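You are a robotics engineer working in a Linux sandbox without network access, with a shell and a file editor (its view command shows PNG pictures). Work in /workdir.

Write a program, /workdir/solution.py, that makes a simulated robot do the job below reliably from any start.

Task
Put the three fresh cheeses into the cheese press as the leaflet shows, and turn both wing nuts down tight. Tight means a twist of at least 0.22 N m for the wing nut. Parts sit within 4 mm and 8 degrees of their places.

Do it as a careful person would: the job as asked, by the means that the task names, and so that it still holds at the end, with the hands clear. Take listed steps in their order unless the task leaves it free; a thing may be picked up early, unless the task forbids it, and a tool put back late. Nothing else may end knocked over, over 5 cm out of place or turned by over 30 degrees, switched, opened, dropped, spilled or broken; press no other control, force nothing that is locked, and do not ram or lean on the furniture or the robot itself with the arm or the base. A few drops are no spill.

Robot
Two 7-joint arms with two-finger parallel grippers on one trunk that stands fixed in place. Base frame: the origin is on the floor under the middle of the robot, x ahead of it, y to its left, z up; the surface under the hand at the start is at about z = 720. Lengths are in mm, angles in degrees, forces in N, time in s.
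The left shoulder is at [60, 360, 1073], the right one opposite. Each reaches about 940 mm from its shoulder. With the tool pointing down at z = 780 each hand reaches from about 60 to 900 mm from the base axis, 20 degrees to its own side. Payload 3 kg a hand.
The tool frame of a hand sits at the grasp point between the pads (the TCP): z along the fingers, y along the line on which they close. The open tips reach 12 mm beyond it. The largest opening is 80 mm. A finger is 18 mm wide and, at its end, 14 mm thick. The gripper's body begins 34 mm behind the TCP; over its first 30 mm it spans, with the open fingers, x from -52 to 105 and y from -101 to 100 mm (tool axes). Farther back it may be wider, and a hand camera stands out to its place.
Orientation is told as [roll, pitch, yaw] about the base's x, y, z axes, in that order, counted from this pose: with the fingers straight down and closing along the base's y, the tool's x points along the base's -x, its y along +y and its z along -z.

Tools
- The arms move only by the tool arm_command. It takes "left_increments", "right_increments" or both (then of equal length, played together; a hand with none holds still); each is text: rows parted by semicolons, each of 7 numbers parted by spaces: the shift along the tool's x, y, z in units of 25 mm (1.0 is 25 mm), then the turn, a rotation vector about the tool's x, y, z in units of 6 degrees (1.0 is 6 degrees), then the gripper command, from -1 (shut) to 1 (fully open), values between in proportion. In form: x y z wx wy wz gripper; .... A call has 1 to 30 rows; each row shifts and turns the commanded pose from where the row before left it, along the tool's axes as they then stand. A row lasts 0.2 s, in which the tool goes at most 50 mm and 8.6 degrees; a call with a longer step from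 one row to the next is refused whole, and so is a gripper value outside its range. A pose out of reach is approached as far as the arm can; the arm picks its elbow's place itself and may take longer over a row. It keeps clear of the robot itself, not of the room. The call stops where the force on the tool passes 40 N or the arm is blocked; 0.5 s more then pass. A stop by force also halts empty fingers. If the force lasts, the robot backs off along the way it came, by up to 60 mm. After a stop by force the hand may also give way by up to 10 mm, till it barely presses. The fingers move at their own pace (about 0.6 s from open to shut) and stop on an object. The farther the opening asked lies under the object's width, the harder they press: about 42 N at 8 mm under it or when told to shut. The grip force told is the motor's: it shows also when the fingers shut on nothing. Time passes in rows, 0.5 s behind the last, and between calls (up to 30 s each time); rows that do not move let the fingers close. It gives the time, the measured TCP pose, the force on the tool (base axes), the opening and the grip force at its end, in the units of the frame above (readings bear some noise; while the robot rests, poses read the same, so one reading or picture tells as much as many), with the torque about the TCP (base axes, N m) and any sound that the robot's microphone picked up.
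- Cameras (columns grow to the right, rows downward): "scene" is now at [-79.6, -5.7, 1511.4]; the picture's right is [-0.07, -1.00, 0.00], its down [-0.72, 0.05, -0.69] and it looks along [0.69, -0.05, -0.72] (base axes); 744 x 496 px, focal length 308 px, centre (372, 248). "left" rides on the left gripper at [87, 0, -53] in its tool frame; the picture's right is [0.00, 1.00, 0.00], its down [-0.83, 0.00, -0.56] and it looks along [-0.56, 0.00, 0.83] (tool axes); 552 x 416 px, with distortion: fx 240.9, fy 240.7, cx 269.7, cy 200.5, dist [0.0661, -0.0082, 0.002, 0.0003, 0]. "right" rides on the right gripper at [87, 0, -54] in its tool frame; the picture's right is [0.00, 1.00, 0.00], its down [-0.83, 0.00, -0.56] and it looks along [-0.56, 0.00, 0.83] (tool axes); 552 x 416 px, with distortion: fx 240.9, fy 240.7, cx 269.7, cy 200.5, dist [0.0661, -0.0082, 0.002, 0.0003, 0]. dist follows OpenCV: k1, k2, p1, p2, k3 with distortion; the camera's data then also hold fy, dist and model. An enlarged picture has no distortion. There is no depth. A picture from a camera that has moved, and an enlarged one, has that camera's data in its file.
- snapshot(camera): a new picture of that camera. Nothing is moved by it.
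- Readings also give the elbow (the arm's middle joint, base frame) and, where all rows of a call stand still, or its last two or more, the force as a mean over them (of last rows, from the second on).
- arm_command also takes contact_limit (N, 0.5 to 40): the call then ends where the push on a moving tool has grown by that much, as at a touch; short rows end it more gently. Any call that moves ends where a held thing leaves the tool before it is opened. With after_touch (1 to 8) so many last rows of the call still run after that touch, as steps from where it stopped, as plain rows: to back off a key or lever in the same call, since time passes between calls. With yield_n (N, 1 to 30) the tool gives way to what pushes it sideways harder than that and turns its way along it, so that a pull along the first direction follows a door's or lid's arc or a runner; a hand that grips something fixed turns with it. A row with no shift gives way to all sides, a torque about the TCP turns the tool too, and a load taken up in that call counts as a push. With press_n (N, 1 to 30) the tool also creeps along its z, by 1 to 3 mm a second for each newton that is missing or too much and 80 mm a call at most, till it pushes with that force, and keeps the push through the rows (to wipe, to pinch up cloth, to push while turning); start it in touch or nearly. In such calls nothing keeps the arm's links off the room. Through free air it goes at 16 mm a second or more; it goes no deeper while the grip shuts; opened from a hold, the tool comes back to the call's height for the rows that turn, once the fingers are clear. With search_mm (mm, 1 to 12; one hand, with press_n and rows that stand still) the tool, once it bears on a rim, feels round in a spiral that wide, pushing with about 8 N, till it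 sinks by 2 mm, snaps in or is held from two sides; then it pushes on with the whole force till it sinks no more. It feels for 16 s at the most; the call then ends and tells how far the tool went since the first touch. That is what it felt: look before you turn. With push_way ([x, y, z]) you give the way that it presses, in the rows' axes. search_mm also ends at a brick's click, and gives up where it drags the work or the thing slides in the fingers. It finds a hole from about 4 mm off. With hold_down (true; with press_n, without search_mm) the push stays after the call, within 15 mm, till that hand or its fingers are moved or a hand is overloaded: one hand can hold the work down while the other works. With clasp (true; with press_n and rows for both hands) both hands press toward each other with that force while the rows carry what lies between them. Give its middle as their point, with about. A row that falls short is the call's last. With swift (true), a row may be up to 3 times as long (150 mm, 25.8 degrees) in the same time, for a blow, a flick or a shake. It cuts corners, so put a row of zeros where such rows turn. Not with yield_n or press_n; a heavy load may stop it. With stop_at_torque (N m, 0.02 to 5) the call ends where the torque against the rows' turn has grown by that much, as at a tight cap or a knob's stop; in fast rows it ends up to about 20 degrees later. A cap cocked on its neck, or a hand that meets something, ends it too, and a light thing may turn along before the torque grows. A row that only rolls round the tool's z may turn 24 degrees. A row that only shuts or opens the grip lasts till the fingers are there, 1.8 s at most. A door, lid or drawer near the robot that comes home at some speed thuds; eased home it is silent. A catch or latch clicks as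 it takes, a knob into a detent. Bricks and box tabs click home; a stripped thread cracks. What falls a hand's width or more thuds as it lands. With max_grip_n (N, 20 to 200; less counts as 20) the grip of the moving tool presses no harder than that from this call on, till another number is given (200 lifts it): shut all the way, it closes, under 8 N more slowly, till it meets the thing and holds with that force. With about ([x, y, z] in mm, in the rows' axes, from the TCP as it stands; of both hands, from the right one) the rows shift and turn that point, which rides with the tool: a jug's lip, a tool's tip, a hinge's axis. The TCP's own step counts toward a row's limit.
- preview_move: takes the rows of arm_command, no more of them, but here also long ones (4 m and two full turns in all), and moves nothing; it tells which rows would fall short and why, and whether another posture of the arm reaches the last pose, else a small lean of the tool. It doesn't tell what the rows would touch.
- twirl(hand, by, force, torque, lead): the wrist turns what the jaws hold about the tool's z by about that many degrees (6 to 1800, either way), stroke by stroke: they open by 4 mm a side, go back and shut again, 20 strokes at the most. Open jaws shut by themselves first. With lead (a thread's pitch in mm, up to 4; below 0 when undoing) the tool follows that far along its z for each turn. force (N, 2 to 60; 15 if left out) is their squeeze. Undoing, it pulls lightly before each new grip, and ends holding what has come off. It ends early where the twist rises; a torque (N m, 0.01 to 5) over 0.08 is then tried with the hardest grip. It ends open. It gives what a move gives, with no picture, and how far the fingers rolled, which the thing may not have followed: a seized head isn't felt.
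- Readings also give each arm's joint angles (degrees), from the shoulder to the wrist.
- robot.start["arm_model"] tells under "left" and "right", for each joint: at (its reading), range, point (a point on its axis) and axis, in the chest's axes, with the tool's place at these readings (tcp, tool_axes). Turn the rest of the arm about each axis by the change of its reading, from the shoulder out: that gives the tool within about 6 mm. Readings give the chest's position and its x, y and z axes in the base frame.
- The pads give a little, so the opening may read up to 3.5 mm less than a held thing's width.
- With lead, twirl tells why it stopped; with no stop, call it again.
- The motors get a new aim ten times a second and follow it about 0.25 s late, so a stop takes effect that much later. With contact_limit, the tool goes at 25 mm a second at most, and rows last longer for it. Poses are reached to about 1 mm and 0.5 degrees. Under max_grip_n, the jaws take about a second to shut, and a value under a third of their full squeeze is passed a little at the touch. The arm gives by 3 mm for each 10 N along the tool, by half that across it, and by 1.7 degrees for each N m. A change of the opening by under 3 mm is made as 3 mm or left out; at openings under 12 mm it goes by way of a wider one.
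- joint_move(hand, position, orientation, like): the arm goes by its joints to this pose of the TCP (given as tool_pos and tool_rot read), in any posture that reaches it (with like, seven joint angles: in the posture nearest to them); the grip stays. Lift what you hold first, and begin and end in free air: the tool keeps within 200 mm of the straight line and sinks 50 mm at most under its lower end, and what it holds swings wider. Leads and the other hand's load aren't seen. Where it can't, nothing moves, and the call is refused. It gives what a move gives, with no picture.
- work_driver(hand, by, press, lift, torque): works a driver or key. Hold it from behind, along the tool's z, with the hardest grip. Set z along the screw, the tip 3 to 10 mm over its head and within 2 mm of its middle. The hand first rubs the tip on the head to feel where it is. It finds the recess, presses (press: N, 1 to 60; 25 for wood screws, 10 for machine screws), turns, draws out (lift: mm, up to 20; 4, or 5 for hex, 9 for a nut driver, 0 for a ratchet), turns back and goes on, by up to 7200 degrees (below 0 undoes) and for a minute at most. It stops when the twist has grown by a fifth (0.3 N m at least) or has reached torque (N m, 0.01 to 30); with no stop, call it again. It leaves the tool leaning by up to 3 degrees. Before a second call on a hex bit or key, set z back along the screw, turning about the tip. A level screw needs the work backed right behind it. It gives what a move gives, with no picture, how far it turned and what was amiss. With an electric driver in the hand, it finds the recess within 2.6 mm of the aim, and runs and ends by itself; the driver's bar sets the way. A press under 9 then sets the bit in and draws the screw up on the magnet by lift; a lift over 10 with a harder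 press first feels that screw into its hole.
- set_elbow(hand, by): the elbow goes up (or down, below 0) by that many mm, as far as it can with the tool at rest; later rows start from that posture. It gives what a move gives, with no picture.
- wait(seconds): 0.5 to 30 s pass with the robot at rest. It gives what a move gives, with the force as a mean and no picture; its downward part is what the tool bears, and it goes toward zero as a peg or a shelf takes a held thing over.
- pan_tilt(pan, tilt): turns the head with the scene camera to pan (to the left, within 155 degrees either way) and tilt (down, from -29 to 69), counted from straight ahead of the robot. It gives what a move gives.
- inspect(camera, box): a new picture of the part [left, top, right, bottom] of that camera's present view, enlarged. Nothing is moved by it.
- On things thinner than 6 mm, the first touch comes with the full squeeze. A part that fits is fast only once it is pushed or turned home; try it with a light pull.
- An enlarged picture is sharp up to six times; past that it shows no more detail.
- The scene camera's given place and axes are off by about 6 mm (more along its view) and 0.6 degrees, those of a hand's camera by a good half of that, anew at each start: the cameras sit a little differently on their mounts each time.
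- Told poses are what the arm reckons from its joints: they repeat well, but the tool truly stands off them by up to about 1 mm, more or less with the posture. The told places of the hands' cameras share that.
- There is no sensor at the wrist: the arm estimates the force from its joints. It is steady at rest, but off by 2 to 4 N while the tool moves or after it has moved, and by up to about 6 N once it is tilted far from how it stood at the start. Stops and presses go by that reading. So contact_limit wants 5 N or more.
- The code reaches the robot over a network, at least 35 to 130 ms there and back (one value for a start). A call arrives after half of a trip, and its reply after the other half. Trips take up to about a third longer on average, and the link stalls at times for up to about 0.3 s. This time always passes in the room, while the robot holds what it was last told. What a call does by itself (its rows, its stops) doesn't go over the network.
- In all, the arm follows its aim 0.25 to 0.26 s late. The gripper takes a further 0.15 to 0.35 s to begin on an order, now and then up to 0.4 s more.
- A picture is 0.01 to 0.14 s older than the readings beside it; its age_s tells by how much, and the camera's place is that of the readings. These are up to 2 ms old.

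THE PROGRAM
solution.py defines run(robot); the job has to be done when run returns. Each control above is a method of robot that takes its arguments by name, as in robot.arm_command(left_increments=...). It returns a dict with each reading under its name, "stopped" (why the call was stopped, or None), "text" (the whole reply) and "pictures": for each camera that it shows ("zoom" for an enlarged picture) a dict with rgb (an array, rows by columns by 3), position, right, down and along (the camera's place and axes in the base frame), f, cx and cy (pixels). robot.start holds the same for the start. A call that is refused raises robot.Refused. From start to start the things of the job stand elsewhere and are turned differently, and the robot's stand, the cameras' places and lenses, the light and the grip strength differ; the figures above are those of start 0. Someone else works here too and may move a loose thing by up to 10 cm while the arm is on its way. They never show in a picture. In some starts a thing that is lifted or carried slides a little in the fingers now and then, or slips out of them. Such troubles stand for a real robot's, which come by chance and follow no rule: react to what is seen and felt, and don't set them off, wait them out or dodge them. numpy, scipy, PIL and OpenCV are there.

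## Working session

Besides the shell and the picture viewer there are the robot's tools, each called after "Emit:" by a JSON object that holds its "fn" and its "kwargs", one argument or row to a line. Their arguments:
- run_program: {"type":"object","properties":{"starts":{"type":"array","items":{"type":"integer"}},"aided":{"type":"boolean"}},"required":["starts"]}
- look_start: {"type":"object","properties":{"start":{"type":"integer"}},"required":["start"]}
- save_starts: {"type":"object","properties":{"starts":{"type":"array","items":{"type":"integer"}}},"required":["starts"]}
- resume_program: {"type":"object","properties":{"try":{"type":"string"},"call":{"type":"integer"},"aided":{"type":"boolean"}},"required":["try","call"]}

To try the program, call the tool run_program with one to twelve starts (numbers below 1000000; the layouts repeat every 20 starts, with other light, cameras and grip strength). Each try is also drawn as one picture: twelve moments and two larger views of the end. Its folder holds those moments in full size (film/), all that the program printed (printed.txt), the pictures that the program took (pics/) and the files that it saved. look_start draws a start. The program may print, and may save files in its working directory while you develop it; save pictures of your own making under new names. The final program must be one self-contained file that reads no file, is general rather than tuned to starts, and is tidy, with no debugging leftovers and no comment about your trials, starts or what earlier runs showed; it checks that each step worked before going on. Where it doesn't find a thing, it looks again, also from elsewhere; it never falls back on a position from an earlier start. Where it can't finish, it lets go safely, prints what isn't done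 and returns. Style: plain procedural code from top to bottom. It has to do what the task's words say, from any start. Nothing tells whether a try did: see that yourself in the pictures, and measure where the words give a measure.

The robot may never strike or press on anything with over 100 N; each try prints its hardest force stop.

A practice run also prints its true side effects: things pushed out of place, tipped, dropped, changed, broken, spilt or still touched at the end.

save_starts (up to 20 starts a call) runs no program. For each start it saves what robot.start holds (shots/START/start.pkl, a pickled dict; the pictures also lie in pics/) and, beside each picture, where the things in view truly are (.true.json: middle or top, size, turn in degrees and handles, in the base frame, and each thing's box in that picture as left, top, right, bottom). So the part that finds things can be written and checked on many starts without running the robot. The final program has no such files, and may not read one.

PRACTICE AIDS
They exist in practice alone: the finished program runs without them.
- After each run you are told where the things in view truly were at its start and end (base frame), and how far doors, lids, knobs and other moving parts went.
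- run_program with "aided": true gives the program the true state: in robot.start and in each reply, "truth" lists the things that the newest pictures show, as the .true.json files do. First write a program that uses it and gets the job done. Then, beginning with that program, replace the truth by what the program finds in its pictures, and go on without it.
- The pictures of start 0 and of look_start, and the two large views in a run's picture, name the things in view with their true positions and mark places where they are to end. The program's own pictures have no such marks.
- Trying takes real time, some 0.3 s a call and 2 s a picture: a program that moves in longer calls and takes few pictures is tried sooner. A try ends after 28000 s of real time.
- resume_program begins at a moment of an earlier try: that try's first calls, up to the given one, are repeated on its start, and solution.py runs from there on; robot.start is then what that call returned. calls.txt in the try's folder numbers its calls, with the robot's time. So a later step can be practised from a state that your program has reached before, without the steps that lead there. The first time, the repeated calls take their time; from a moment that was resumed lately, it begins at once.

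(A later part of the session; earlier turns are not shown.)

```bash
cd /workdir; cat src/p1_geometry.py src/p2_shapes.py src/p3_motion.py
```

```text
"""Fills the cheese press as its leaflet shows and turns both wing nuts down tight.

Poses are 4 x 4 matrices in the base frame; lengths are in mm and angles in degrees.
Every thing is found by fitting the edges of its shape to the cameras' pictures.
"""
from functools import lru_cache, partial
from itertools import product
from types import SimpleNamespace

import cv2
import numpy as np
from numpy.linalg import inv, norm
from scipy.spatial.transform import Rotation

X, Y, Z = np.eye(3)
DOWN = np.diag([-1.0, 1.0, -1.0, 1.0])
HANDS = ("left", "right")
SIDE = {"left": 1, "right": -1}
OTHER = {"left": "right", "right": "left"}

world = SimpleNamespace()


class Trouble(Exception):
    """A step did not work out."""


# ---------------------------------------------------------------- poses

def unit(vector):
    return vector / np.maximum(norm(vector, axis=-1, keepdims=True), 1e-9)


def shift(offset):
    pose = np.eye(4)
    pose[:3, 3] = offset
    return pose


def turn(vector):
    """The rotation about a vector by as many degrees as it is long."""
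    pose = np.eye(4)
    pose[:3, :3] = cv2.Rodrigues(np.radians(vector))[0]
    return pose


def turn_about(point, vector):
    return shift(point) @ turn(vector) @ shift(-point)


def turn_of(pose):
    return Rotation.from_matrix(pose[:3, :3]).as_rotvec(degrees=True)


def turn_between(start, end):
    """The shortest rotation vector that takes one direction to another."""
    (a, b, c), (x, y, z) = start, end
    axis = np.array([b * z - c * y, c * x - a * z, a * y - b * x])
    sine = np.sqrt(axis @ axis)
    return axis * (np.degrees(np.arctan2(sine, start @ end)) / max(sine, 1e-9))


def apply(pose, points):
    return np.asarray(points, float) @ pose[:3, :3].T + pose[:3, 3]


def heading(vector):
    return np.degrees(np.arctan2(vector[1], vector[0]))


def bearing(degrees):
    return turn(degrees * Z)[:3, 0]


def wrap(degrees, period=360):
    return (degrees + period / 2) % period - period / 2


def lean(pose):
    """How far the pose's z axis is off the upright."""
    return np.degrees(np.arctan2(np.hypot(pose[0, 2], pose[1, 2]), pose[2, 2]))


# ---------------------------------------------------------------- shapes
# A shape's origin is the middle of its foot. Its edges are rows of a point and a direction,
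# as seen from an eye; its gap tells how far points lie outside it.

RECESSES = (-78.0, 0.0, 78.0)
RODS = (-128.0, 128.0)
RECESS_FLOOR, BED_TOP, BEAM_SEAT, NUT_SEAT, ROD_TOP = 26.0, 32.0, 112.0, 130.0, 144.0
MOULD_FLOOR = 4.0
SEAT = {"mould": RECESS_FLOOR, "cheese": 30.0, "follower": 70.0}
HEIGHT = {"mould": 62.0, "cheese": 40.0, "follower": 42.0, "beam": 18.0, "nut": 22.0,
          "bed": BED_TOP, "rods": ROD_TOP, "board": 10.0, "leaflet": 265.0}
RADIUS = {"mould": 43.0, "cheese": 33.0, "follower": 34.0, "beam": 150.0, "nut": 24.0,
          "bed": 185.0, "board": 440.0, "leaflet": 270.0}
GIRTH = {"mould": 30.0, "cheese": 25.5, "follower": 26.0, "nut": 9.5}
WING = np.array([(8.6, 2.7), (17, 5), (21, 14), (19, 22), (12.2, 22), (7.2, 11)])
WING_HALF = 1.8
BOARD_BOXES = np.array([[-112, -425, -20, 112, 425, 10], [-100, -415, 0, -10, -161, 12],
                        [-100, -90, 0, -44, -80, 22], [-100, 80, 0, -44, 90, 22],
                        [52, -283, 0, 58, -277, 20], [52, -373, 0, 58, -367, 20]], float).reshape(-1, 2, 3)
FINGER_EDGES = np.array([
    [8.95, 9.45, 9.5, 9.16, 9.45, -5.55], [8.74, 14.51, 8.88, 9.15, 14.43, -6.0],
    [8.71, 8.03, -6.19, -9.17, 8.05, -6.17], [9.44, 7.86, -6.24, 10.22, 17.63, -22.44],
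    [-8.92, 7.95, -6.03, -9.52, 16.2, -21.02], [9.19, 15.61, -6.04, 10.58, 24.0, -20.81],
    [8.54, 2.01, 9.62, 8.68, 12.5, 9.78], [8.74, 1.0, -5.55, 8.73, 7.0, -5.57],
    [-9.01, 2.01, -5.49, -9.07, 7.0, -5.6]]).reshape(-1, 2, 3)
FINGER_BOXES = np.array([[-9, 0, -6, 9, 14, 12], [-10, 4, -14, 10, 20, -6],
                         [-11, 10, -34, 11, 27, -14]], float).reshape(-1, 2, 3)
BODY_BOXES = np.array([[-19, -101, -110, 19, 101, -34], [-52, -17, -81, -19, 17, -44],
                       [75, -15, -83, 109, 15, -50], [19, -8, -100, 80, 8, -68],
                       [-42, -42, -260, 42, 42, -110]], float).reshape(-1, 2, 3)
FOREARM_BOXES = np.array([[-48, 0, -50, 53, 130, 50], [-160, 0, -50, -48, 103, 50]], float).reshape(-1, 2, 3)


def ring(radius, z, y=0.0, spacing=3.5):
    angle = np.linspace(0, 2 * np.pi, max(12, int(2 * np.pi * radius / spacing)), endpoint=False)
    cos, sin, zero = np.cos(angle), np.sin(angle), 0 * angle
    return np.c_[radius * cos, y + radius * sin, z + zero, -sin, cos, zero]


def line(start, end, spacing=3.5):
    start, along = np.array(start, float), np.subtract(end, start)
    count = max(2, int(norm(along) / spacing))
    share = (np.arange(count)[:, None] + 0.8) / (count + 0.6)
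    return np.c_[start + share * along, np.tile(unit(along), (count, 1))]


def flanks(eye, radius, low, high, y=0.0, spacing=3.5):
    """The two outlines of an upright cylinder."""
    sight = eye[:2] - (0, y)
    half = np.arccos(min(1.0, radius / max(norm(sight), 1e-6)))
    feet = [(radius * np.cos(a), y + radius * np.sin(a))
            for a in np.arctan2(sight[1], sight[0]) + np.array([half, -half])]
    return np.vstack([line((*foot, low), (*foot, high), spacing) for foot in feet])


def outline(corners, spacing):
    return np.vstack([line(a, b, spacing) for a, b in zip(corners, np.roll(corners, -1, axis=0))])


def block_edges(half_x, half_y, height, long_spacing, short_spacing):
    corners = np.array([(1, 1, 0), (-1, 1, 0), (-1, -1, 0), (1, -1, 0)]) * (half_x, half_y, 0)
    edges = [line(corners[i - 1] + z * Z, corners[i] + z * Z, short_spacing if i % 2 else long_spacing)
             for i in range(4) for z in (0, height)]
    return np.vstack(edges + [line(corner, corner + height * Z) for corner in corners])


@lru_cache(maxsize=None)
def fixed_edges(kind):
    """The edges of a shape that are the same from every side."""
    if kind == "mould":
        edges = [ring(30, 62), ring(26.6, 62), ring(26.6, MOULD_FLOOR), ring(30, 3)]
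    elif kind == "cheese":
        edges = [ring(22.5, 40), ring(25.5, 36), ring(25.5, 4), ring(22.5, 0)]
    elif kind == "follower":
        edges = [ring(26, 10), ring(26, 3), ring(12, 10), ring(12, 41, spacing=2), ring(11, 42)]
    elif kind == "beam":
        edges = [block_edges(16, 148, 18, 10, 2.5)] + [ring(4.9, z, y, 1.1) for y in RODS for z in (0, 18)]
    elif kind == "rods":
        edges = [ring(radius, z, y, 0.8) for y in RODS for radius, z in ((2.9, ROD_TOP), (4, ROD_TOP - 1.3))]
    elif kind == "bed":
        edges = [block_edges(48, 148, BED_TOP, 4, 4)] + [ring(31, BED_TOP, y) for y in RECESSES]
    elif kind == "nut":
        edges = [ring(radius, z, spacing=2) for radius in (9, 4.3) for z in (0, 11)]
        edges += [outline([(side * x, face * WING_HALF, z) for x, z in WING], 2)
                  for side in (1, -1) for face in (1, -1)]
    elif kind == "board":
        edges = [outline([(112, 425, 10), (-112, 425, 10), (-112, -425, 10), (112, -425, 10)], 8)]
    else:
        foot, up = np.array([-96.0, 0, 0]), np.array([138.0, 0, 265]) / 300
        edges = [line(foot + h * up - 200 * Y, foot + h * up + 200 * Y, 10) for h in (0, 10, 141, 273, 300)]
        edges += [line(foot + y * Y, foot + y * Y + 273 * up, 10) for y in (-210, -100, 0, 100, 210)]
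    return np.vstack(edges)


def shape_edges(kind, eye):
    """The fixed edges of a shape, and the outlines of its round parts."""
    edges = [fixed_edges(kind)]
    if kind == "mould":
        edges += [flanks(eye, 30, 3, 62)]
    elif kind == "cheese":
        edges += [flanks(eye, 25.5, 4, 36)]
    elif kind == "follower":
        edges += [flanks(eye, 12, 10, 41, spacing=2.5), flanks(eye, 26, 3, 10)]
    elif kind == "nut":
        edges += [flanks(eye, 9, 0, 11, spacing=1.5)]
    elif kind == "bed":
        edges += [flanks(eye, 4, BED_TOP + 10, ROD_TOP - 2, y) for y in RODS]
    elif kind == "rods":
        edges += [flanks(eye, 4, ROD_TOP - 40, ROD_TOP - 1.3, y, 2) for y in RODS]
    return np.vstack(edges)


def box_gap(points, low, high):
    x, y, z = (np.maximum(low[i] - points[..., i], points[..., i] - high[i]) for i in range(3))
    outside = np.sqrt(np.maximum(x, 0) ** 2 + np.maximum(y, 0) ** 2 + np.maximum(z, 0) ** 2)
    return outside + np.minimum(np.maximum(np.maximum(x, y), z), 0)


def round_gap(points, heights, radii, y=0.0):
    z = points[..., 2]
    out = np.hypot(points[..., 0], points[..., 1] - y) - np.interp(z, heights, radii)
    up = np.maximum(heights[0] - z, z - heights[-1])
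    return np.hypot(np.maximum(out, 0), np.maximum(up, 0)) + np.minimum(np.maximum(out, up), 0)


def shape_gap(kind, points):
    if kind == "mould":
        return np.maximum(round_gap(points, (0, 3, 62), (28, 30, 30)),
                          -round_gap(points, (MOULD_FLOOR, 99), (26.6, 26.6)))
    if kind == "cheese":
        return round_gap(points, (0, 4, 36, 40), (22.5, 25.5, 25.5, 22.5))
    if kind == "follower":
        return np.minimum(round_gap(points, (0, 3, 10), (24, 26, 26)),
                          round_gap(points, (5, 41, 42), (12, 12, 11)))
    if kind == "board":
        return np.min([box_gap(points, *box) for box in BOARD_BOXES], axis=0)
    half = np.abs(points * (1, 1, 0)) + points * Z
    if kind == "beam":
        return np.maximum(box_gap(half, (-16, -148, 0), (16, 148, 18)),
                          -round_gap(half, (-9, 27), (4.9, 4.9), RODS[1]))
    if kind == "bed":
        gap = box_gap(half, (-48, -148, 0), (48, 148, BED_TOP))
        for y in RECESSES[1:]:
            gap = np.maximum(gap, -round_gap(half, (RECESS_FLOOR, 60), (31, 31), y))
        return np.minimum(gap, shape_gap("rods", points))
    if kind == "rods":
        return round_gap(half, (0, ROD_TOP - 1.3, ROD_TOP), (4, 4, 2.9), RODS[1])
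    if kind == "nut":
        sides = unit(np.roll(WING, -1, axis=0) - WING) @ [[0, -1], [1, 0]]
        wing = (half[..., ::2] @ sides.T - (sides * WING).sum(1)).max(-1)
        hub = np.maximum(round_gap(half, (0, 11), (9, 9)), -round_gap(half, (-9, 20), (4.3, 4.3)))
        return np.minimum(hub, np.maximum(wing, half[..., 1] - WING_HALF))
    face = (points - (-96, 0, 0)) @ unit(np.array([-265.0, 0, 138]))
    return np.maximum(face, box_gap(points, (-96, -210, 0), (96, 210, 265)))


@lru_cache(maxsize=None)
def inner_points(kind):
    """Points spread through the inside of a shape."""
    edges = fixed_edges(kind)[:, :3]
    points = np.random.default_rng(0).uniform(edges.min(0), edges.max(0), (8000, 3))
    if kind == "nut":
        points[::2, 1] /= 9
    return points[shape_gap(kind, points) < -0.7][:150]


def finger_boxes(width):
    boxes = FINGER_BOXES + (0, width / 2, 0)
    return np.concatenate([boxes, np.sort(boxes * (1, -1, 1), axis=1)])


def finger_edges(width):
    return np.vstack([line(*(ends + width / 2 * Y) * (1, side, 1), 1.5)
                      for ends in FINGER_EDGES for side in (1, -1)])


def box_skin(boxes, spacing):
    """Points that cover the faces of boxes."""
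    skins = []
    for low, high in boxes:
        ticks = [np.linspace(a, b, int(np.ceil((b - a) / spacing)) + 1) for a, b in zip(low, high)]
        grid = np.stack(np.meshgrid(*ticks), axis=-1).reshape(-1, 3)
        skins.append(grid[(np.isclose(grid, low) | np.isclose(grid, high)).any(1)])
    return np.vstack(skins)


@lru_cache(maxsize=None)
def hand_skin(width):
    """Points on the fingers, and points on the rest of the hand."""
    fingers = finger_boxes(width)
    tips = fingers[:, 0, 2] >= -6
    return (np.vstack([box_skin(fingers[tips], 4), box_skin(fingers[~tips], 9)]),
            np.vstack([box_skin(BODY_BOXES[:-1], 10), box_skin(BODY_BOXES[-1:], 25)]))


FOREARM_SKIN = box_skin(FOREARM_BOXES, 20)


def make_thing(kind, pose):
    return SimpleNamespace(kind=kind, pose=pose, placed=False, hand=None, grasp=None)


def middle(kind, pose):
    return apply(pose, HEIGHT[kind] / 2 * Z)


def gap_to(thing, points):
    return shape_gap(thing.kind, apply(inv(thing.pose), points))


def things_of(kind, placed=None):
    return [thing for thing in world.things if thing.kind == kind and placed in (None, thing.placed)]


def the(kind):
    return things_of(kind)[0]


def lose(thing, why):
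    """Forgets where a thing is, so that it is looked for anew."""
    world.things = [other for other in world.things if other is not thing]
    world.lost_at = middle(thing.kind, thing.pose)
    raise Trouble(why)


# ---------------------------------------------------------------- arms

SHOULDER = {hand: np.array([60.0, 360.0 * SIDE[hand], 1073.0]) for hand in HANDS}
UPPER_ARM, FOREARM, LONGEST_STRETCH, STEEPEST = 327.0, 393.0, 712.0, 62.0
WRIST_MIDDLE, WRIST_TRAVEL = 45.0, 164.0
RESTING_JOINTS = [-21, -30, 0, 150, 0, 60, -21]


def command(name, **arguments):
    """Calls the robot and keeps its newest readings."""
    try:
        reply = getattr(world.robot, name)(**arguments)
    except world.robot.Refused as refusal:
        raise Trouble(f"the robot refused {name}: {refusal}")
    if "left_tool_pos" in reply:
        world.reading = reply
        for thing in world.things:
            if thing.hand and (squeezing(thing.hand) or reply["stopped"]):
                thing.pose = tool(thing.hand) @ thing.grasp
    return reply


def tool(hand):
    pose = shift(world.reading[hand + "_tool_pos"])
    pose[:3, :3] = Rotation.from_euler("xyz", world.reading[hand + "_tool_rot"], degrees=True).as_matrix()
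    return pose @ DOWN


def opening(hand):
    return world.reading[hand + "_gripper_width"]


def squeezing(hand):
    return world.reading[hand + "_finger_force"] > 0.8 and opening(hand) > 2


def load_of(hand):
    return next((thing for thing in world.things if thing.hand == hand), None)


def nearer_hand(point):
    return min(HANDS, key=lambda hand: norm(point - SHOULDER[hand]))


def attitude(hand, pose):
    """The tool's swing from straight down, its yaw, and the wrist's roll from the middle of its travel."""
    swing = turn_between(-Z, pose[:3, 2])
    easy = heading(pose[:3, 3] - SHOULDER[hand]) - SIDE[hand] * WRIST_MIDDLE
    roll = wrap(heading(-(turn(-swing) @ pose)[:3, 0]) - easy)
    return swing, easy + roll, roll


def wrist(hand, pose):
    """Where the wrist's middle lies for a pose of the tool."""
    back = apply(pose, -207 * Z)
    inward = apply(turn(turn_between(-Z, pose[:3, 2])), unit((SHOULDER[hand] - back) * (1, 1, 0)))
    return back + 88 * inward


def stretch(hand, pose):
    return norm(wrist(hand, pose) - SHOULDER[hand])


def forearm_skin(hand, pose):
    """Points over the table on the end of the forearm, which bulges toward the robot's middle."""
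    reach = wrist(hand, pose) - SHOULDER[hand]
    left = unit(np.cross(Z, reach))
    cosine = (reach @ reach + FOREARM ** 2 - UPPER_ARM ** 2) / (2 * FOREARM * norm(reach))
    along = apply(turn((np.degrees(np.arccos(min(1, cosine))) + 12) * left), unit(reach))
    axis = unit(np.cross(along, pose[:3, 2]))
    axis *= np.sign(axis @ left)
    centre = apply(pose, -207 * Z) + 88 * np.cross(axis, pose[:3, 2])
    points = centre + FOREARM_SKIN @ np.array([along, -SIDE[hand] * axis, np.cross(along, axis)])
    return points[apply(inv(world.middle), points)[:, 0] > -225]


def glide(hand, start, end, step=40.0, angle=8.0):
    """Poses along a straight line, eased at both ends, that keep the wrist within its travel."""
    (swing, yaw, _), (last_swing, last_yaw, _) = attitude(hand, start), attitude(hand, end)
    way = end[:3, 3] - start[:3, 3]
    count = int(np.ceil(max(norm(way) / step, (norm(last_swing - swing) + abs(last_yaw - yaw)) / angle)))
    weights = np.r_[0.5, np.ones(count - 1), 0.5] if count > 2 else np.ones(max(count, 1))
    return [shift(start[:3, 3] + share * way) @ turn(swing + share * (last_swing - swing))
            @ turn((yaw + share * (last_yaw - yaw)) * Z) @ DOWN
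            for share in np.cumsum(weights) / weights.sum()]


def rows_along(hand, poses):
    grip = world.jaws[hand] / 40 - 1
    steps = [inv(a) @ b for a, b in zip(poses, poses[1:])]
    rows = [(*step[:3, 3] / 25, *turn_of(step) / 6, grip) for step in steps]
    return {hand + "_increments": ";".join(" ".join(f"{value:.4f}" for value in row) for row in rows)}


def follow(hand, path, **options):
    """Plays a list of poses; returns why the arm stopped early, or None."""
    poses = [tool(hand)] + path
    for first in range(0, len(path), 30):
        stopped = command("arm_command", **rows_along(hand, poses[first:first + 31]), **options)["stopped"]
        if stopped:
            return stopped
    if norm((tool(hand) - poses[-1])[:3, 3]) > 3:
        command("wait", seconds=1)
    return None


def move(hand, goal, step=40.0, **options):
    return follow(hand, glide(hand, tool(hand), goal, step), **options)


def settle(hand, goal, within=0.35):
    """Steps up to a pose until the arm reads as standing on it."""
    for _ in range(4):
        error = inv(tool(hand)) @ goal
        if norm(error[:3, 3]) < within and norm(turn_of(error)) < 0.6 * within:
            break
        move(hand, goal, 10)


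def in_reach(hand, goals):
    """Asks the robot whether the arm can pass through these poses."""
    poses = [tool(hand)]
    for goal in goals:
        poses += glide(hand, poses[-1], goal, 400, 50)
    poses = poses if len(poses) <= 31 else poses[:1] + poses[:0:-2][::-1]
    try:
        return "fall short" not in command("preview_move", **rows_along(hand, poses))["text"]
    except Trouble:
        return False


def set_jaws(hand, width, force=200):
    world.jaws[hand] = width
    command("arm_command", **rows_along(hand, [np.eye(4)] * 4), max_grip_n=force)


# ---------------------------------------------------------------- room for the hand

def gaps_around(points, ignore=()):
    """The least gap from some points to the table and to each thing near them; there is no room under the beam."""
    gaps = [points[:, 2].min() - world.table]
    for thing in world.things:
        if thing.hand is None and not any(thing is other for other in ignore):
            near = norm(points - middle(thing.kind, thing.pose), axis=1) < RADIUS[thing.kind] + 40
            near &= points[:, 2] < world.table + {"board": 50, "leaflet": 305}.get(thing.kind, 200)
            if thing.kind == "beam" and thing.placed:
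                gaps.append(box_gap(apply(inv(thing.pose), points), (-16, -148, -BEAM_SEAT), (16, 148, 18)).min())
            elif near.any():
                gaps.append(gap_to(thing, points[near]).min())
    return np.array(gaps)


def pose_cost(hand, pose, width, ignore=(), finger_room=0.4):
    """How awkward a pose is for a hand: infinite where it is out of reach or would touch something."""
    swing = 180 - lean(pose)
    if swing > STEEPEST:
        return np.inf
    fingers, body = (apply(pose, skin) for skin in hand_skin(round(width)))
    if min(fingers[:, 2].min() - finger_room, body[:, 2].min() - 4) < world.table:
        return np.inf
    roll = attitude(hand, pose)[2]
    spare_reach, spare_roll = LONGEST_STRETCH - stretch(hand, pose), WRIST_TRAVEL - 12 - abs(roll)
    if spare_reach < 0 or spare_roll < 0:
        return np.inf
    body = np.vstack([body, forearm_skin(hand, pose)]) if swing > 5 else body
    finger_gaps, body_gaps = gaps_around(fingers, ignore), gaps_around(body)
    if finger_gaps.min() < finger_room or body_gaps.min() < 4:
        return np.inf
    low = body[body[:, 2] < world.table + 220]
    beyond = np.max(np.abs(apply(inv(world.middle), low)[:, :2] - (-100, 0)) - (230, 560), initial=0)
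    return (np.exp(-finger_gaps / 3).sum() + 4 * np.exp(-body_gaps / 7).sum() + beyond / 40
            + np.exp(-spare_reach / 12) + np.exp(-spare_roll / 20) + abs(roll) / 600 + (swing / 50) ** 2)


def free_room(hand, pose, ignore=()):
    """The least gap between the hand, with what it holds, and the things around."""
    points = list(hand_skin(round(opening(hand))))
    load = load_of(hand)
    if load:
        points.append(apply(load.grasp, fixed_edges(load.kind)[:, :3]))
    return gaps_around(np.vstack([apply(pose, np.vstack(points)), forearm_skin(hand, pose)]), ignore).min()


def route(hand, goal):
    """The corners of the lowest level way to a pose that passes over everything."""
    start = tool(hand)
    wanted = min(14, free_room(hand, start) - 1, free_room(hand, goal) - 1)
    lowest = max(start[2, 3], goal[2, 3], world.table + 105 * (norm((goal - start)[:2, 3]) > 30))
    for height in np.arange(lowest, max(lowest + 1, world.table + 320), 15):
        corners = [shift((height - pose[2, 3]) * Z) @ pose for pose in (start, goal)]
        if all(free_room(hand, pose) >= wanted for pose in glide(hand, *corners, 20, 10)):
            break
    return corners + [goal]


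def height_for(hand, pose, room):
    """The least height at which the hand, turned as in a pose, has this much room."""
    height = world.table + 20
    while height < world.table + 320:
        lacking = room - free_room(hand, shift((height - pose[2, 3]) * Z) @ pose)
        if lacking <= 0:
            break
        height += max(lacking, 4)
    return height


def skim(hand, corners):
    """Poses through some corners, each as low as the things on the way allow."""
    poses = corners[:1] + [pose for leg in zip(corners, corners[1:]) for pose in glide(hand, *leg, 18, 5)]
    steps = np.arange(len(poses))
    rooms = np.minimum(free_room(hand, poses[0]) + 4 * steps, free_room(hand, poses[-1]) + 4 * steps[::-1])
    heights = np.array([height_for(hand, pose, min(room - 1, 14)) for pose, room in zip(poses, rooms)])
    heights[[0, -1]] = np.maximum(heights[[0, -1]], (poses[0][2, 3], poses[-1][2, 3]))
    heights = (heights[:, None] - 25 * np.abs(steps[:, None] - steps).clip(1) + 25).max(0)
    return [shift((height - pose[2, 3]) * Z) @ pose for pose, height in zip(poses, heights)]


def low_route(hand, goal):
    """The corners of a way that carries a load low, straight on or by a lane in front of the press."""
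    start = tool(hand)
    ways = [skim(hand, [start, goal])]
    for lane in (-50, -90) if norm((goal - start)[:2, 3]) > 60 else ():
        first, last = (shift(min(0, lane - apply(inv(world.middle), pose[:3, 3])[0]) * world.middle[:3, 0]) @ pose
                       for pose in (start, goal))
        ways += [skim(hand, [start, last, goal]), skim(hand, [start, first, last, goal])]
    return min(ways, key=lambda way: sum((pose[2, 3] - world.table - 20) ** 2 for pose in way)) + [goal]


def check_load(hand):
    load = load_of(hand)
    if load and not squeezing(hand):
        lose(load, f"the {load.kind} has slipped out of the {hand} hand")


def go_towards(hand, goal):
    """Takes the hand through free air towards a pose; returns whether it has arrived."""
    path = [tool(hand)]
    for corner in (low_route if load_of(hand) else route)(hand, goal):
        if not np.allclose(corner, path[-1], atol=1e-3):
            path += glide(hand, path[-1], corner, 34 if load_of(hand) else 40)
    stopped = follow(hand, path[1:])
    check_load(hand)
    if stopped:
        move(hand, shift(30 * Z) @ tool(hand))
    error = inv(tool(hand)) @ goal
    return norm(error[:3, 3]) < 5 and norm(turn_of(error)) < 3


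def travel(hand, goal):
    if not (go_towards(hand, goal) or go_towards(hand, goal)):
        raise Trouble(f"the {hand} hand does not get to its place")


def park(hand):
    """Takes the hand out of the way, and undoes the twist that the arm gathers as it works."""
    goal = shift((430, 500 * SIDE[hand], 1020)) @ DOWN
    if norm((goal - tool(hand))[:3, 3]) > 15:
        if not go_towards(hand, goal):
            go_towards(hand, goal)
        if np.abs(np.subtract(world.reading[hand + "_joint angles"], RESTING_JOINTS)).max() > 20:
            move(hand, shift(max(0, (goal - tool(hand))[2, 3]) * Z) @ tool(hand))
            command("joint_move", hand=hand, position=goal[:3, 3].tolist(), orientation=[0, 0, 0],
                    like=RESTING_JOINTS)
```

```bash
cd /workdir; cat src/p4_vision.py src/p5_find.py
```

```text
# ---------------------------------------------------------------- pictures

FINE, COARSE = (3, 2.5, 2, 1.5, 1.2, 1, 0.8, 0.8), (8, 6, 5, 4, 3, 3)


def told_pose(picture):
    pose, axes = shift(picture["position"]), [picture[axis] for axis in ("right", "down", "along")]
    pose[:3, :3] = Rotation.from_matrix(np.transpose(axes)).as_matrix()
    return pose


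def make_view(picture, pose):
    """A picture with its camera's pose, made ready for finding edges."""
    light = np.sqrt(picture["rgb"].astype(np.float32) + 2)
    light *= 10 / np.median(light)
    smooth = cv2.GaussianBlur(light, (0, 0), 1.2)
    slopes = [cv2.Sobel(smooth, cv2.CV_32F, *axis, scale=1 / 8) for axis in ((1, 0), (0, 1))]
    return SimpleNamespace(pose=pose, eye=pose[:3, 3], f=picture["f"], rgb=picture["rgb"], light=light, slopes=slopes,
                           centre=np.array([picture["cx"], picture["cy"]]) - 0.5,
                           size=np.array(light.shape[1::-1]), hands=[], maps={})


def picture_of(camera, point, radius):
    """An enlarged picture of what lies within a radius of a point."""
    lens = world.lens[camera]
    carrier = tool(camera) if camera in HANDS else np.eye(4)
    local = apply(inv(carrier @ world.mount[camera]), point)
    slope = local[:2] / max(local[2], 1)
    square, (k1, k2) = slope @ slope, lens.get("dist", (0, 0))[:2]
    pixel = np.array([lens["cx"], lens["cy"]]) + lens["f"] * slope * (1 + k1 * square + k2 * square ** 2)
    size = lens["size"]
    half = size * np.clip(lens["f"] * radius * np.sqrt(1 + square) / max(local[2], 1) / size[1], 1 / 14, 0.5)
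    pixel = np.clip(pixel, half, size - half)
    box = [int(round(value)) for value in (*pixel - half, *pixel + half)]
    picture = command("inspect", camera=camera, box=box)["pictures"]["zoom"]
    view = make_view(picture, told_pose(picture) @ world.correction[camera])
    view.hands = [(inv(tool(hand)), opening(hand)) for hand in HANDS]
    return view


def project(view, points):
    local = (points - view.eye) @ view.pose[:3, :3]
    return local[..., :2] / np.maximum(local[..., 2:], 1) * view.f + view.centre


def on_level(view, pixel, height):
    """The point at a height that shows at a pixel."""
    sight = view.pose[:3, :3] @ np.append((pixel - view.centre) / view.f, 1)
    return view.eye + sight * (height - view.eye[2]) / sight[2]


def in_picture(view, pixels, margin=3):
    return ((pixels > margin) & (pixels < view.size - margin)).all(-1)


def sample(image, pixels):
    pixels = pixels.astype(np.float32)
    return cv2.remap(image, pixels[..., 0], pixels[..., 1], cv2.INTER_LINEAR, borderMode=cv2.BORDER_REPLICATE)


def facing_edges(kind, pose, view):
    """The edges of a shape that the shape itself does not hide, in its own frame."""
    eye = apply(inv(pose), view.eye)
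    edges = shape_edges(kind, eye)
    steps = np.r_[0.4, 0.8, 1.5:12:1.5, 12:(30 if kind == "nut" else 70):2.5]
    rays = edges[:, None, :3] + unit(eye - edges[:, None, :3]) * steps[:, None]
    return edges[shape_gap(kind, rays).min(1) > -0.1]


def unhidden(points, view, ignore=()):
    """Which points neither a known thing nor a hand hides."""
    rays = points[:, None] + unit(view.eye - points[:, None]) * np.r_[1:30:2, 30:110:4, 110:200:8][:, None]
    short = norm(rays - points[:, None], axis=-1) < norm(view.eye - points, axis=-1)[:, None] - 35
    hidden = np.zeros(rays.shape[:2], bool)
    for thing in world.things:
        if thing.kind != "board" and not any(thing is other for other in ignore):
            near = norm(rays - middle(thing.kind, thing.pose), axis=-1) < RADIUS[thing.kind] + 2
            hidden[near] |= gap_to(thing, rays[near]) < 0.6
    for frame, width in view.hands:
        local = apply(frame, rays)
        near = short & (box_gap(local, (-55, -105, -260), (112, 105, 14)) < 0)
        if near.any():
            boxes = (*finger_boxes(width), *BODY_BOXES)
            hidden[near] |= np.min([box_gap(local[near], *box) for box in boxes], axis=0) < 1
    return ~hidden.any(1)


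def seen_edges(kind, pose, view, ignore=()):
    edges = facing_edges(kind, pose, view)
    edges = edges[in_picture(view, project(view, apply(pose, edges[:, :3])))]
    return edges[unhidden(apply(pose, edges[:, :3]), view, ignore)]


def edge_offsets(view, pixels, normals, span):
    """How many pixels along its normal the best edge lies from each pixel, and how clear it is."""
    steps = np.arange(-span - 1, span + 2.0)
    spots = pixels[:, None] + normals[:, None] * steps[:, None]
    dx, dy = (sample(slope, spots) for slope in view.slopes)
    nx, ny = normals[:, None, None, 0], normals[:, None, None, 1]
    power = np.sqrt(np.maximum(((dx * nx + dy * ny) ** 2 - 2 * (dx * ny - dy * nx) ** 2).sum(-1), 0))
    peaks = (power[:, 1:-1] >= power[:, :-2]) & (power[:, 1:-1] > power[:, 2:])
    merit = peaks * np.sqrt(power[:, 1:-1]) * np.exp(-1.5 * (steps[1:-1] / span) ** 2)
    peak = merit.argmax(1) + 1
    before, top, after = (power[np.arange(len(peak)), peak + i] for i in (-1, 0, 1))
    offsets = steps[peak] + np.clip(0.5 * (before - after) / np.minimum(before - 2 * top + after, -1e-6), -0.5, 0.5)
    return offsets, (merit.max(1) > 0) * (top > 0.05) * top / (top + 0.1)


def edge_errors(view, pose, edges, span):
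    """For each edge point: its miss in mm, how that changes as the point moves, and its weight."""
    points = apply(pose, edges[:, :3])
    pixels = project(view, points)
    along = unit(project(view, points + 0.1 * edges[:, 3:] @ pose[:3, :3].T) - pixels)
    normals = along @ [[0, 1], [-1, 0]]
    rates = np.stack([((project(view, points + 0.1 * axis) - pixels) * normals).sum(1) * 10 for axis in (X, Y, Z)], 1)
    scale = np.maximum(norm(rates, axis=1), 1e-6)
    offsets, weights = edge_offsets(view, pixels, normals, max(2, int(round(span * np.median(scale)))))
    return points, offsets / scale, rates / scale[:, None], weights


def fit_edges(edges_for, pose, pivot, views, spread, spans, axes=np.eye(4)):
    """Moves a pose until its edges lie on those of the pictures.

    spread tells how far the pose may be off: shifts along the axes, then turns about them at the pivot.
    Returns the pose and the share of its edges that the pictures bear out.
    """
    start, change, frame = pose, np.zeros(6), np.kron(np.eye(2), axes[:3, :3])
    stiffness = frame @ np.diag(0.1 / np.square(spread)) @ frame.T
    for index, span in enumerate(spans):
        if index % 3 == 0:
            edges = [edges_for(pose, view) for view in views]
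        parts = [edge_errors(view, pose, seen, span) for view, seen in zip(views, edges) if len(seen) > 5]
        if not parts:
            return start, 0.0
        points, misses, rates, weights = (np.concatenate(part) for part in zip(*parts))
        rates = np.c_[rates, np.radians(np.cross(points - pivot - change[:3], rates))]
        step = np.zeros(6)
        for _ in range(6):
            trust = weights ** 2 / (1 + ((misses - rates @ step) / (span / 4)) ** 2)
            step = np.linalg.solve(rates.T @ (rates * trust[:, None]) + stiffness,
                                   rates.T @ (trust * misses) - stiffness @ change)
        pose = shift(step[:3]) @ turn_about(pivot + change[:3], step[3:]) @ pose
        change += step
    agreed = np.minimum(1.6 * weights, 1) * np.exp(-((misses - rates @ step) / (0.6 * spans[-1])) ** 2)
    return pose, agreed.sum() / (len(agreed) + 10)


def best(fits):
    """Of several (pose, score), the one with the highest score."""
    return max(fits, key=lambda fit: fit[1], default=(np.eye(4), 0.0))


def level(slide_by, turn_by):
    """The spread of a thing that stands level at a known height."""
    return slide_by, slide_by, 0.001, 0.001, 0.001, turn_by


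def refine(kind, pose, views, spread=(4, 4, 4, 10, 10, 10), ignore=(), spans=FINE, axes=np.eye(4)):
    return fit_edges(lambda at, view: seen_edges(kind, at, view, ignore), pose, middle(kind, pose),
                     views, spread, spans, axes)


def edge_maps(view, shrink):
    """Where a shrunk picture has edges, in each of twelve directions, and where it has small brassy patches."""
    if shrink not in view.maps:
        small = cv2.resize(view.light, None, fx=1 / shrink, fy=1 / shrink, interpolation=cv2.INTER_AREA)
        small = cv2.GaussianBlur(small, (0, 0), 0.8)
        dx, dy = (cv2.Sobel(small, cv2.CV_32F, *axis, scale=1 / 8) for axis in ((1, 0), (0, 1)))
        xx, xy, yy = (cv2.GaussianBlur((a * b).sum(-1), (0, 0), 1.0) for a, b in ((dx, dx), (dx, dy), (dy, dy)))
        maps = []
        for angle in np.arange(12) * np.pi / 12:
            across = (xx + yy) / 2 - (xx - yy) / 2 * np.cos(2 * angle) - xy * np.sin(2 * angle)
            power = np.sqrt(np.maximum(across - 5 * (xx + yy - across), 0))
            power = (power / (power + 0.15)).astype(np.float32)
            power = cv2.dilate(power, np.ones((3, 3), np.uint8)) / 2 + power / 2
            maps.append(power - 0.7 * cv2.GaussianBlur(power, (0, 0), 6))
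        warmth = cv2.GaussianBlur(2 * np.log(small[..., 0] / small[..., 2]), (0, 0), 0.8)
        patch = cv2.morphologyEx(warmth, cv2.MORPH_TOPHAT, cv2.getStructuringElement(cv2.MORPH_ELLIPSE, (27, 27)))
        view.maps[shrink] = np.array(maps + [np.minimum(patch / 0.3, 1) * (warmth > 0.65)], np.float32)
    return view.maps[shrink]


def slide(kind, poses, view, reach, grain=1.0):
    """Slides the edges of each pose over the picture; returns (match, pose) with the best first."""
    centre = middle(kind, poses[0])
    scale = view.f / max(apply(inv(view.pose), centre)[2], 1)
    shrink = max(1.0, round(2 * scale * grain) / 2)
    square = centre + reach * np.array([X + Y, X - Y, Y - X, -X - Y])
    half = np.ceil(np.ptp(project(view, square), axis=0) / 2 / shrink).astype(int).clip(1, 150)
    maps = np.pad(edge_maps(view, shrink), ((0, 0), (2 * half[1],) * 2, (2 * half[0],) * 2))
    windows = np.lib.stride_tricks.sliding_window_view(maps, 2 * half[::-1] + 1, axis=(1, 2))

    def response(layers, pixels):
        spots = np.round((pixels + 0.5) / shrink - 0.5).astype(int) + half
        inside = ((spots >= 0) & (spots < windows.shape[2:0:-1])).all(1)
        return windows[layers[inside], spots[inside, 1], spots[inside, 0]].sum(0) / (len(pixels) + 10)

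    matches = []
    for pose in poses:
        edges = facing_edges(kind, pose, view)
        edges = edges[::len(edges) // 90 + 1]
        pixels = project(view, apply(pose, edges[:, :3]))
        along = project(view, apply(pose, edges[:, :3] + 0.1 * edges[:, 3:])) - pixels
        total = response(np.round(np.arctan2(along[:, 1], along[:, 0]) * 12 / np.pi).astype(int) % 12, pixels)
        if kind == "nut":
            pixels = project(view, apply(pose, inner_points(kind)[::2]))
            total = 0.6 * total + 0.35 * response(np.full(len(pixels), 12), pixels)
        peak = np.array(np.unravel_index(total.argmax(), total.shape))[::-1] - half
        centre = middle(kind, pose)
        found = on_level(view, project(view, centre) + peak * shrink, centre[2])
        matches.append((total.max(), shift(found - centre) @ pose))
    return sorted(matches, key=lambda match: -match[0])


def calibrate(hand):
    """Finds how the hand's camera truly sits, from the edges of the fingers."""
    views = []
    for width, spots in ((80, ((50, 34), (-50, 34))), (45, ((0, 48),)), (10, ((0, 30),))):
        set_jaws(hand, width)
        for y, radius in spots:
            view = picture_of(hand, apply(tool(hand), (0, y, -8)), radius)
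            view.pose = world.mount[hand]
            view.eye, view.edges = view.pose[:3, 3], finger_edges(opening(hand))
            views.append(view)

    def edges_for(pose, view):
        return view.edges[in_picture(view, project(view, apply(pose, view.edges[:, :3])))]

    fits = [fit_edges(edges_for, shift(start), views[0].eye, views, (4, 4, 4, 0.25, 0.25, 0.25),
                      (3, 3, 2, 1.5, 1, 0.7, 0.5, 0.5, 0.4))
            for start in (0 * X, *(3 * np.array(corner) for corner in product((1, -1), repeat=3)))]
    pose, _ = best(fits)
    world.correction[hand] = inv(world.mount[hand]) @ inv(pose) @ world.mount[hand]


def look(hand, point, radius, distance, direction=Z):
    """Brings the hand's camera to look at a point from about a direction, and takes the picture."""
    sight = apply(turn(-22 * Y), Z)
    inward = unit((SHOULDER[hand] - point) * (1, 1, 0))
    _, yaw_now, _ = attitude(hand, tool(hand))
    options = []
    for pull, farther in product((0, 0.25, 0.5, 0.9), (0, 50)):
        way = unit(unit(direction) + pull * inward)
        for yaw in range(0, 360, 20):
            pose = turn(yaw * Z) @ DOWN
            pose = turn(turn_between(apply(pose, sight), -way)) @ pose
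            pose = shift(point + (distance + farther) * way) @ pose @ shift(-world.mount[hand][:3, 3])
            swing, yaw, _ = attitude(hand, pose)
            options.append((3 * pull + farther / 50 + abs(yaw - yaw_now) / 300, pose, norm(swing)))
    ranked = []
    for cost, pose, swing in sorted(options, key=lambda option: option[0] + (option[2] / 50) ** 2):
        if len(ranked) < 12:
            cost += pose_cost(hand, pose, opening(hand), finger_room=20)
            ranked += [(cost, pose)] * bool(np.isfinite(cost))
    for _, pose in sorted(ranked, key=lambda option: option[0]):
        if in_reach(hand, route(hand, pose)):
            travel(hand, pose)
            return picture_of(hand, point, radius)
    raise Trouble(f"the {hand} hand finds no place to look from")


def begin(robot):
    """Sets up what is known before anything is seen: the cameras, and roughly where the table is."""
    world.robot, world.reading, world.things = robot, robot.start, []
    world.jaws = {hand: 80.0 for hand in HANDS}
    world.table = 720.0
    world.middle = shift((770, 0, world.table))
    world.lost_at = world.middle[:3, 3]
    world.lens, world.mount, world.correction = {}, {}, {}
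    for camera in (*HANDS, "scene"):
        picture = command("snapshot", camera=camera)["pictures"][camera]
        world.lens[camera] = dict(picture, rgb=None, size=np.array(picture["rgb"].shape[1::-1]))
        world.mount[camera] = inv(tool(camera) if camera in HANDS else np.eye(4)) @ told_pose(picture)
        world.correction[camera] = np.eye(4)


# ---------------------------------------------------------------- finding things

PARTS = {"mould": 3, "cheese": 3, "follower": 3, "nut": 2}
BLUE_TO_RED = {"mould": (0.84, 1.8), "cheese": (0.62, 1.2), "follower": (0.3, 0.76), "nut": (0.1, 0.56)}


@lru_cache(maxsize=None)
def stances(kind, fallen=False):
    """The ways in which a thing may rest, with its middle over the origin."""
    if kind == "nut":
        usual, rare = ((90, 0), (90, 20), (90, -20), (125, 0), (0, 0)), ((180, 0), (65, 0), (90, 45), (90, -45))
        turns = [turn(yaw * Z) @ turn(tip * X) @ turn(roll * Z)
                 for yaw in range(0, 360, 15) for tip, roll in (rare if fallen else usual)]
    elif kind in ("bed", "board", "leaflet"):
        turns = [turn(yaw * Z) for yaw in np.arange(-20, 21, 2.0)]
    elif kind == "beam":
        turns = [turn(yaw * Z) for yaw in np.arange(-90, 90, 1.5) if fallen == (abs(yaw) > 16)]
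    elif fallen:
        tips = {"mould": (90,), "cheese": (90,), "follower": (115,)}[kind]
        turns = [turn(tip * bearing(yaw)) for tip in tips for yaw in range(0, 360, 15)] + [turn(180 * X)]
    else:
        turns = [np.eye(4)] + [turn(tip * bearing(yaw)) for tip, step in ((11, 45), (21, 30))
                               for yaw in range(0, 360, step)]
    foot = {"bed": 10, "beam": 22, "board": 0, "leaflet": 0, "nut": 3}.get(kind, 6)
    return [shift((foot + HEIGHT[kind] / 2) * Z) @ rotation @ shift(-HEIGHT[kind] / 2 * Z) for rotation in turns]


def right_colour(kind, pose, view):
    """Whether the picture is as blue, relative to red, as the part should be."""
    colours = sample(view.rgb, project(view, apply(pose, inner_points(kind)))[None])[0] + 1.0
    least, most = BLUE_TO_RED.get(kind, (0, np.inf))
    return least < np.median(colours[:, 2] / colours[:, 0]) < most


def scan(kind, poses, view, centre, extent, cell=50.0, grain=1.0, floor=0.0):
    """The best matches of a shape's poses over a stretch of the table, one for each place."""
    matches = []
    for offset in product(*(np.arange(-np.ceil(half / cell - 0.5), half / cell + 0.5) * cell for half in extent)):
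        spot = shift((*centre[:2] + offset, world.table + floor))
        if in_picture(view, project(view, middle(kind, spot @ poses[0])), -10):
            matches += slide(kind, [spot @ pose for pose in poses], view, 0.55 * cell, grain)[:1]
    distinct = []
    for match in sorted(matches, key=lambda match: -match[0]):
        if all(norm(middle(kind, match[1]) - middle(kind, other[1])) > 12 for other in distinct):
            distinct.append(match)
    return distinct


def best_fit(kind, poses, views, reach, spread=(4, 4, 4, 8, 8, 8), ignore=(), tries=4, grain=1.0):
    """Of the poses that match the first view best within reach, the one that all views bear out best."""
    fits = []
    for _, pose in slide(kind, poses, views[0], reach, grain)[:tries]:
        if len(views) > 1:
            pose, _ = refine(kind, pose, views[:1], spread, ignore, (3, 2, 1.5))
        pose, score = refine(kind, pose, views, spread, ignore)
        upturned = kind in ("mould", "follower") and lean(pose) > 135
        fits.append((pose, score * right_colour(kind, pose, views[0]) * (1 - 0.25 * upturned)))
    return best(fits)


def resting_at(kind, point, fallen=False, floor=0.0):
    turns = stances(kind) + stances(kind, True) * fallen
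    return [shift((*point[:2], world.table + floor)) @ stance for stance in turns]


def sightings(kind, views, half, fallen, floor=0.0):
    """Places around the first view's spot where a part of this kind may lie, as (merit, pose)."""
    view, found = views[0], []
    rough = stances(kind)[::5 if kind == "nut" else 1] + stances(kind, True)[::4 if kind == "nut" else 2] * fallen
    for match, pose in scan(kind, rough, view, view.spot, (half, half), floor=floor)[:10]:
        if match > 0.2 and right_colour(kind, pose, view) and not taken(kind, pose):
            pose, score = best_fit(kind, resting_at(kind, middle(kind, pose), fallen, floor), views, 14, tries=3)
            whole = len(seen_edges(kind, pose, view)) / len(facing_edges(kind, pose, view))
            found.append((match + score * np.sqrt(whole), pose))
    return found


def taken(kind, pose):
    """Whether a known part already stands there, or the place lies behind the leaflet's foot."""
    centre = middle(kind, pose)
    rivals = [thing for thing in world.things if thing.kind == kind or thing.kind in PARTS and not thing.placed]
    for rival in rivals:
        if norm(middle(rival.kind, rival.pose) - centre) < 0.6 * (RADIUS[kind] + RADIUS[rival.kind]):
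            return True
    return any(gap_to(leaflet, centre) < 8 for leaflet in things_of("leaflet"))


def search(kind, view, centre, extent, tries=2):
    """The best fit of a long thing anywhere in a stretch of the table."""
    matches = scan(kind, stances(kind), view, np.array(centre), extent, 80, 1.4)[:tries]
    return best(refine(kind, pose, [view], level(10, 3), spans=COARSE) for _, pose in matches)


def overviews():
    """Pictures of the middle of the table: from the head, then from each hand."""
    centre = np.array([720.0, 0, world.table + 40])
    yield picture_of("scene", centre, 330)
    for hand in HANDS:
        yield look(hand, centre, 330, 420, np.array([-0.6, 0.3 * SIDE[hand], 1]))
        park(hand)


def bed_views(bed):
    """Two pictures of each half of the bed, by the hand on that side."""
    views = []
    for hand in HANDS:
        side = SIDE[hand]
        park(OTHER[hand])
        views.append(look(hand, apply(bed, (-55, 60 * side, 30)), 130, 300, np.array([-0.3, 0.2 * side, 1])))
        views.append(look(hand, apply(bed, (0, 80 * side, 70)), 95, 260, np.array([-0.7, 0.5 * side, 1])))
    return views


def fit_bed(rough, views, reach):
    ignore = things_of("bed")
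    pose = slide("bed", [rough @ turn(yaw * Z) for yaw in range(-6, 7)], views[0], reach)[0][1]
    return best(refine("bed", pose @ shift((x, y, 0)), views, level(4, 2), ignore)
                for x, y in product((0, -5, 5), repeat=2))


def find_press():
    """Finds the bed, the beam, the board under them and the leaflet behind them."""
    for overview in overviews():
        rough, score = search("bed", overview, (770, 0), (140, 220))
        if score > 0.35:
            views = bed_views(rough)
            bed, score = fit_bed(rough, views, 40)
            if score > 0.2:
                break
    else:
        raise Trouble("the bed of the press is not in sight")
    world.things = [make_thing("bed", bed)]
    aim = turn_about(overview.eye, turn_between(unit(bed[:3, 3] - overview.eye), unit(rough[:3, 3] - overview.eye)))
    seen, _ = fit_edges(lambda at, view: facing_edges("bed", at, view), aim @ bed, overview.eye, [overview],
                        (4, 4, 4, 0.6, 0.6, 0.6), COARSE)
    overview.pose = bed @ inv(seen) @ overview.pose
    overview.eye = overview.pose[:3, 3]
    beam, _ = search("beam", overview, apply(bed, -120 * X), (100, 100))
    beam, score = best(refine("beam", beam @ shift(y * Y), views[::2], level(4, 2)) for y in range(-12, 13, 4))
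    if score < 0.2:
        raise Trouble("the beam is not in sight")
    world.middle = shift((0, 0, world.table - beam[2, 3])) @ beam @ shift(72 * X)
    world.things += [make_thing("beam", beam), make_thing("board", world.middle)]
    for hand in HANDS:
        park(hand)
    behind = picture_of("scene", np.array([950.0, -150, world.table + 130]), 330)
    leaflet, score = search("leaflet", behind, (1030, -150), (120, 280), 3)
    if score < 0.35:
        leaflet = shift((0, 0, world.table - bed[2, 3])) @ bed @ shift(190 * X)
    world.things.append(make_thing("leaflet", leaflet))


def find_bed_again():
    """Measures the bed anew; what sits in it has gone along."""
    bed = the("bed")
    pose, score = fit_bed(bed.pose, bed_views(bed.pose), 30)
    if score < 0.2:
        rough, _ = search("bed", picture_of("scene", bed.pose[:3, 3], 330), bed.pose[:2, 3], (120, 120))
        pose, score = fit_bed(rough, bed_views(rough), 40)
    if score < 0.2:
        raise Trouble("the bed of the press is not in sight")
    move_bed(pose)


def find_beam(point):
    """Looks from both sides for the beam, however it lies around a point, and then closely at its ends."""
    spot, views = np.array([*point[:2], world.table + 30]), []
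    for hand in HANDS:
        park(OTHER[hand])
        views.append(look(hand, spot, 260, 380, np.array([-0.4, 0.3 * SIDE[hand], 1])))
    poses = stances("beam") + stances("beam", True)[::2]
    rough, _ = best(refine("beam", pose, views, (10, 10, 10, 3, 0.1, 3), spans=COARSE, axes=pose)
                    for view, floor in product(views, (-16, 30, 95))
                    for _, pose in scan("beam", poses, view, spot, (100, 100), 70, 1.4, floor)[:5])
    views = [view for y in RODS for view in look_twice(apply(rough, (0, 0.85 * y, 9)), 65, 210)]
    flat = [shift((*rough[:2, 3], world.table + floor)) @ turn(heading(rough[:3, 0]) * Z) for floor in (0, 10, 22)]
    askew, score = best(refine("beam", shift(up * Z) @ rough @ turn(tip * X), views, (4, 4, 4, 3, 4, 2), axes=rough)
                        for up, tip in product((0, -6, 6), (0, 3, -3)))
    pose, score = best([(askew, score - 0.06)] + [refine("beam", start, views, level(4, 2)) for start in flat])
    if score < 0.38:
        raise Trouble("the beam is not in sight")
    world.things.append(make_thing("beam", respin("beam", pose, pose)))


def move_bed(pose):
    change = pose @ inv(the("bed").pose)
    for thing in world.things:
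        if thing.placed or thing.kind == "bed":
            thing.pose = change @ thing.pose


def missing():
    return [kind for kind in PARTS if len(things_of(kind)) < PARTS[kind]]


def take_stock(views, fallen, least):
    """Adds the missing parts that these pictures show."""
    for kind in missing():
        found = [sighting for view in views for sighting in sightings(kind, [view], 125, fallen)]
        for merit, pose in sorted(found, key=lambda sighting: -sighting[0]):
            if merit > least and kind in missing() and not taken(kind, pose):
                world.things.append(make_thing(kind, respin(kind, pose, pose)))


def tile(spot):
    hand = nearer_hand(spot)
    park(OTHER[hand])
    view = look(hand, spot, 135, 320)
    view.spot = spot
    return view


def survey():
    """Looks over the board and the table around it until all parts are found."""
    spots = [(-90, 440), (90, 440), (90, 230), (-90, 230), (-120, 0),
             (-90, -230), (90, -230), (90, -440), (-90, -440)]
    views = [tile(apply(world.middle, (x, y, 25))) for x, y in spots]
    board = the("board")
    board.pose, _ = refine("board", board.pose, views, level(4, 1))
    take_stock(views, False, 0.72)
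    take_stock(views, True, 0.62)


def find_on_press(kind, point):
    """Looks from two sides for a part that may have dropped into a seat, or onto the press at any height."""
    spot = np.array([*point[:2], world.table + 80])
    views, found = look_twice(spot, 115, 280), []
    for y in RECESSES if kind in SEAT else ():
        pose = the("bed").pose @ shift((0, y, SEAT[kind]))
        if not taken(kind, pose):
            pose, score = refine(kind, pose, views, (2, 2, 2, 4, 4, 4))
            found.append((0.35 + score, pose))
    for pair, floor in product((views, views[::-1]), range(35, 156, 20)):
        pair[0].spot = spot
        found += sightings(kind, pair, 75, True, floor)
    merit, pose = max(found, key=lambda sighting: sighting[0], default=(0, None))
    if merit > 0.8:
        world.things.append(make_thing(kind, respin(kind, pose, pose)))


def over_bed(point, margin=0):
    return (np.abs(apply(inv(the("bed").pose), point)[:2]) < (48 + margin, 148 + margin)).all()


def find_again(kind, point):
    """Looks for a missing part around the place where it was, and then everywhere."""
    spot, bed = np.array([*point[:2], world.table + 25]), the("bed").pose
    if over_bed(spot, 15):
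        find_on_press(kind, apply(bed, np.clip(apply(inv(bed), spot)[1], -100, 100) * Y))
    for offset in (0 * X, -90 * X + 90 * Y, -90 * X - 90 * Y, 90 * X):
        if kind in missing():
            take_stock([tile(spot + offset)], True, 0.66)
    if kind in missing():
        survey()
    for y in (-80, 80):
        if kind in missing():
            find_on_press(kind, apply(bed, y * Y))


def respin(kind, pose, like):
    """Of the poses in which a shape looks the same, the one nearest to another pose."""
    if kind in ("cheese", "beam") and pose[:3, 2] @ (Z - 0.5 * X + 0.2 * like[:3, 2]) < 0:
        pose = pose @ turn_about(HEIGHT[kind] / 2 * Z, 180 * X)
    spin = heading((inv(pose) @ like)[:3, 0])
    return pose @ turn((180 * round(spin / 180) if kind in ("beam", "nut") else spin) * Z)


def drop_to_rest(kind, pose):
    """How far a part is over the table or the board, wherever it comes nearest."""
    points = apply(inv(the("board").pose), apply(pose, fixed_edges(kind)[:, :3]))
    over = ((points[:, None, :2] > BOARD_BOXES[:, 0, :2] + 1.5) & (points[:, None, :2] < BOARD_BOXES[:, 1, :2] - 1.5))
    return (points[:, 2] - (over.all(2) * BOARD_BOXES[:, 1, 2]).max(1)).min()


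def examine(thing, views):
    """Measures from close by how a loose part lies."""
    kind, centre = thing.kind, middle(thing.kind, thing.pose)
    known = kind == "beam" or kind == "nut" and len(views) == 1
    spread = (2, 2, 0.1, 0.5, 0.5, 2) if known else (4, 4, 4, 8, 8, 8)
    pose, score = refine(kind, thing.pose, views, spread, [thing])
    if not known and (score < 0.6 or len(views) > 1):
        floor = centre[2] - middle(kind, stances(kind)[0])[2] - world.table
        poses = resting_at(kind, centre, True, floor * (floor > 20))
        pose, score = best([(pose, score), best_fit(kind, poses, views, 20, spread, [thing], 8)])
    if score < 0.45:
        lose(thing, f"a {kind} is not where it was")
    if kind == "nut" and not known and abs(drop_to_rest(kind, pose)) < 4.5:
        pose = shift(-drop_to_rest(kind, pose) * Z) @ pose
    thing.pose = respin(kind, pose, thing.pose)


def look_twice(point, radius, distance):
    """Two pictures of a point from either side, by the nearer hand."""
    hand = nearer_hand(point)
    park(OTHER[hand])
    inward = heading(SHOULDER[hand] - point)
    return [look(hand, point, radius, distance, Z + 0.65 * bearing(inward + side)) for side in (50, -50)]


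def study(thing):
    radius = RADIUS[thing.kind]
    examine(thing, look_twice(middle(thing.kind, thing.pose), radius + 14, radius + 136))
```

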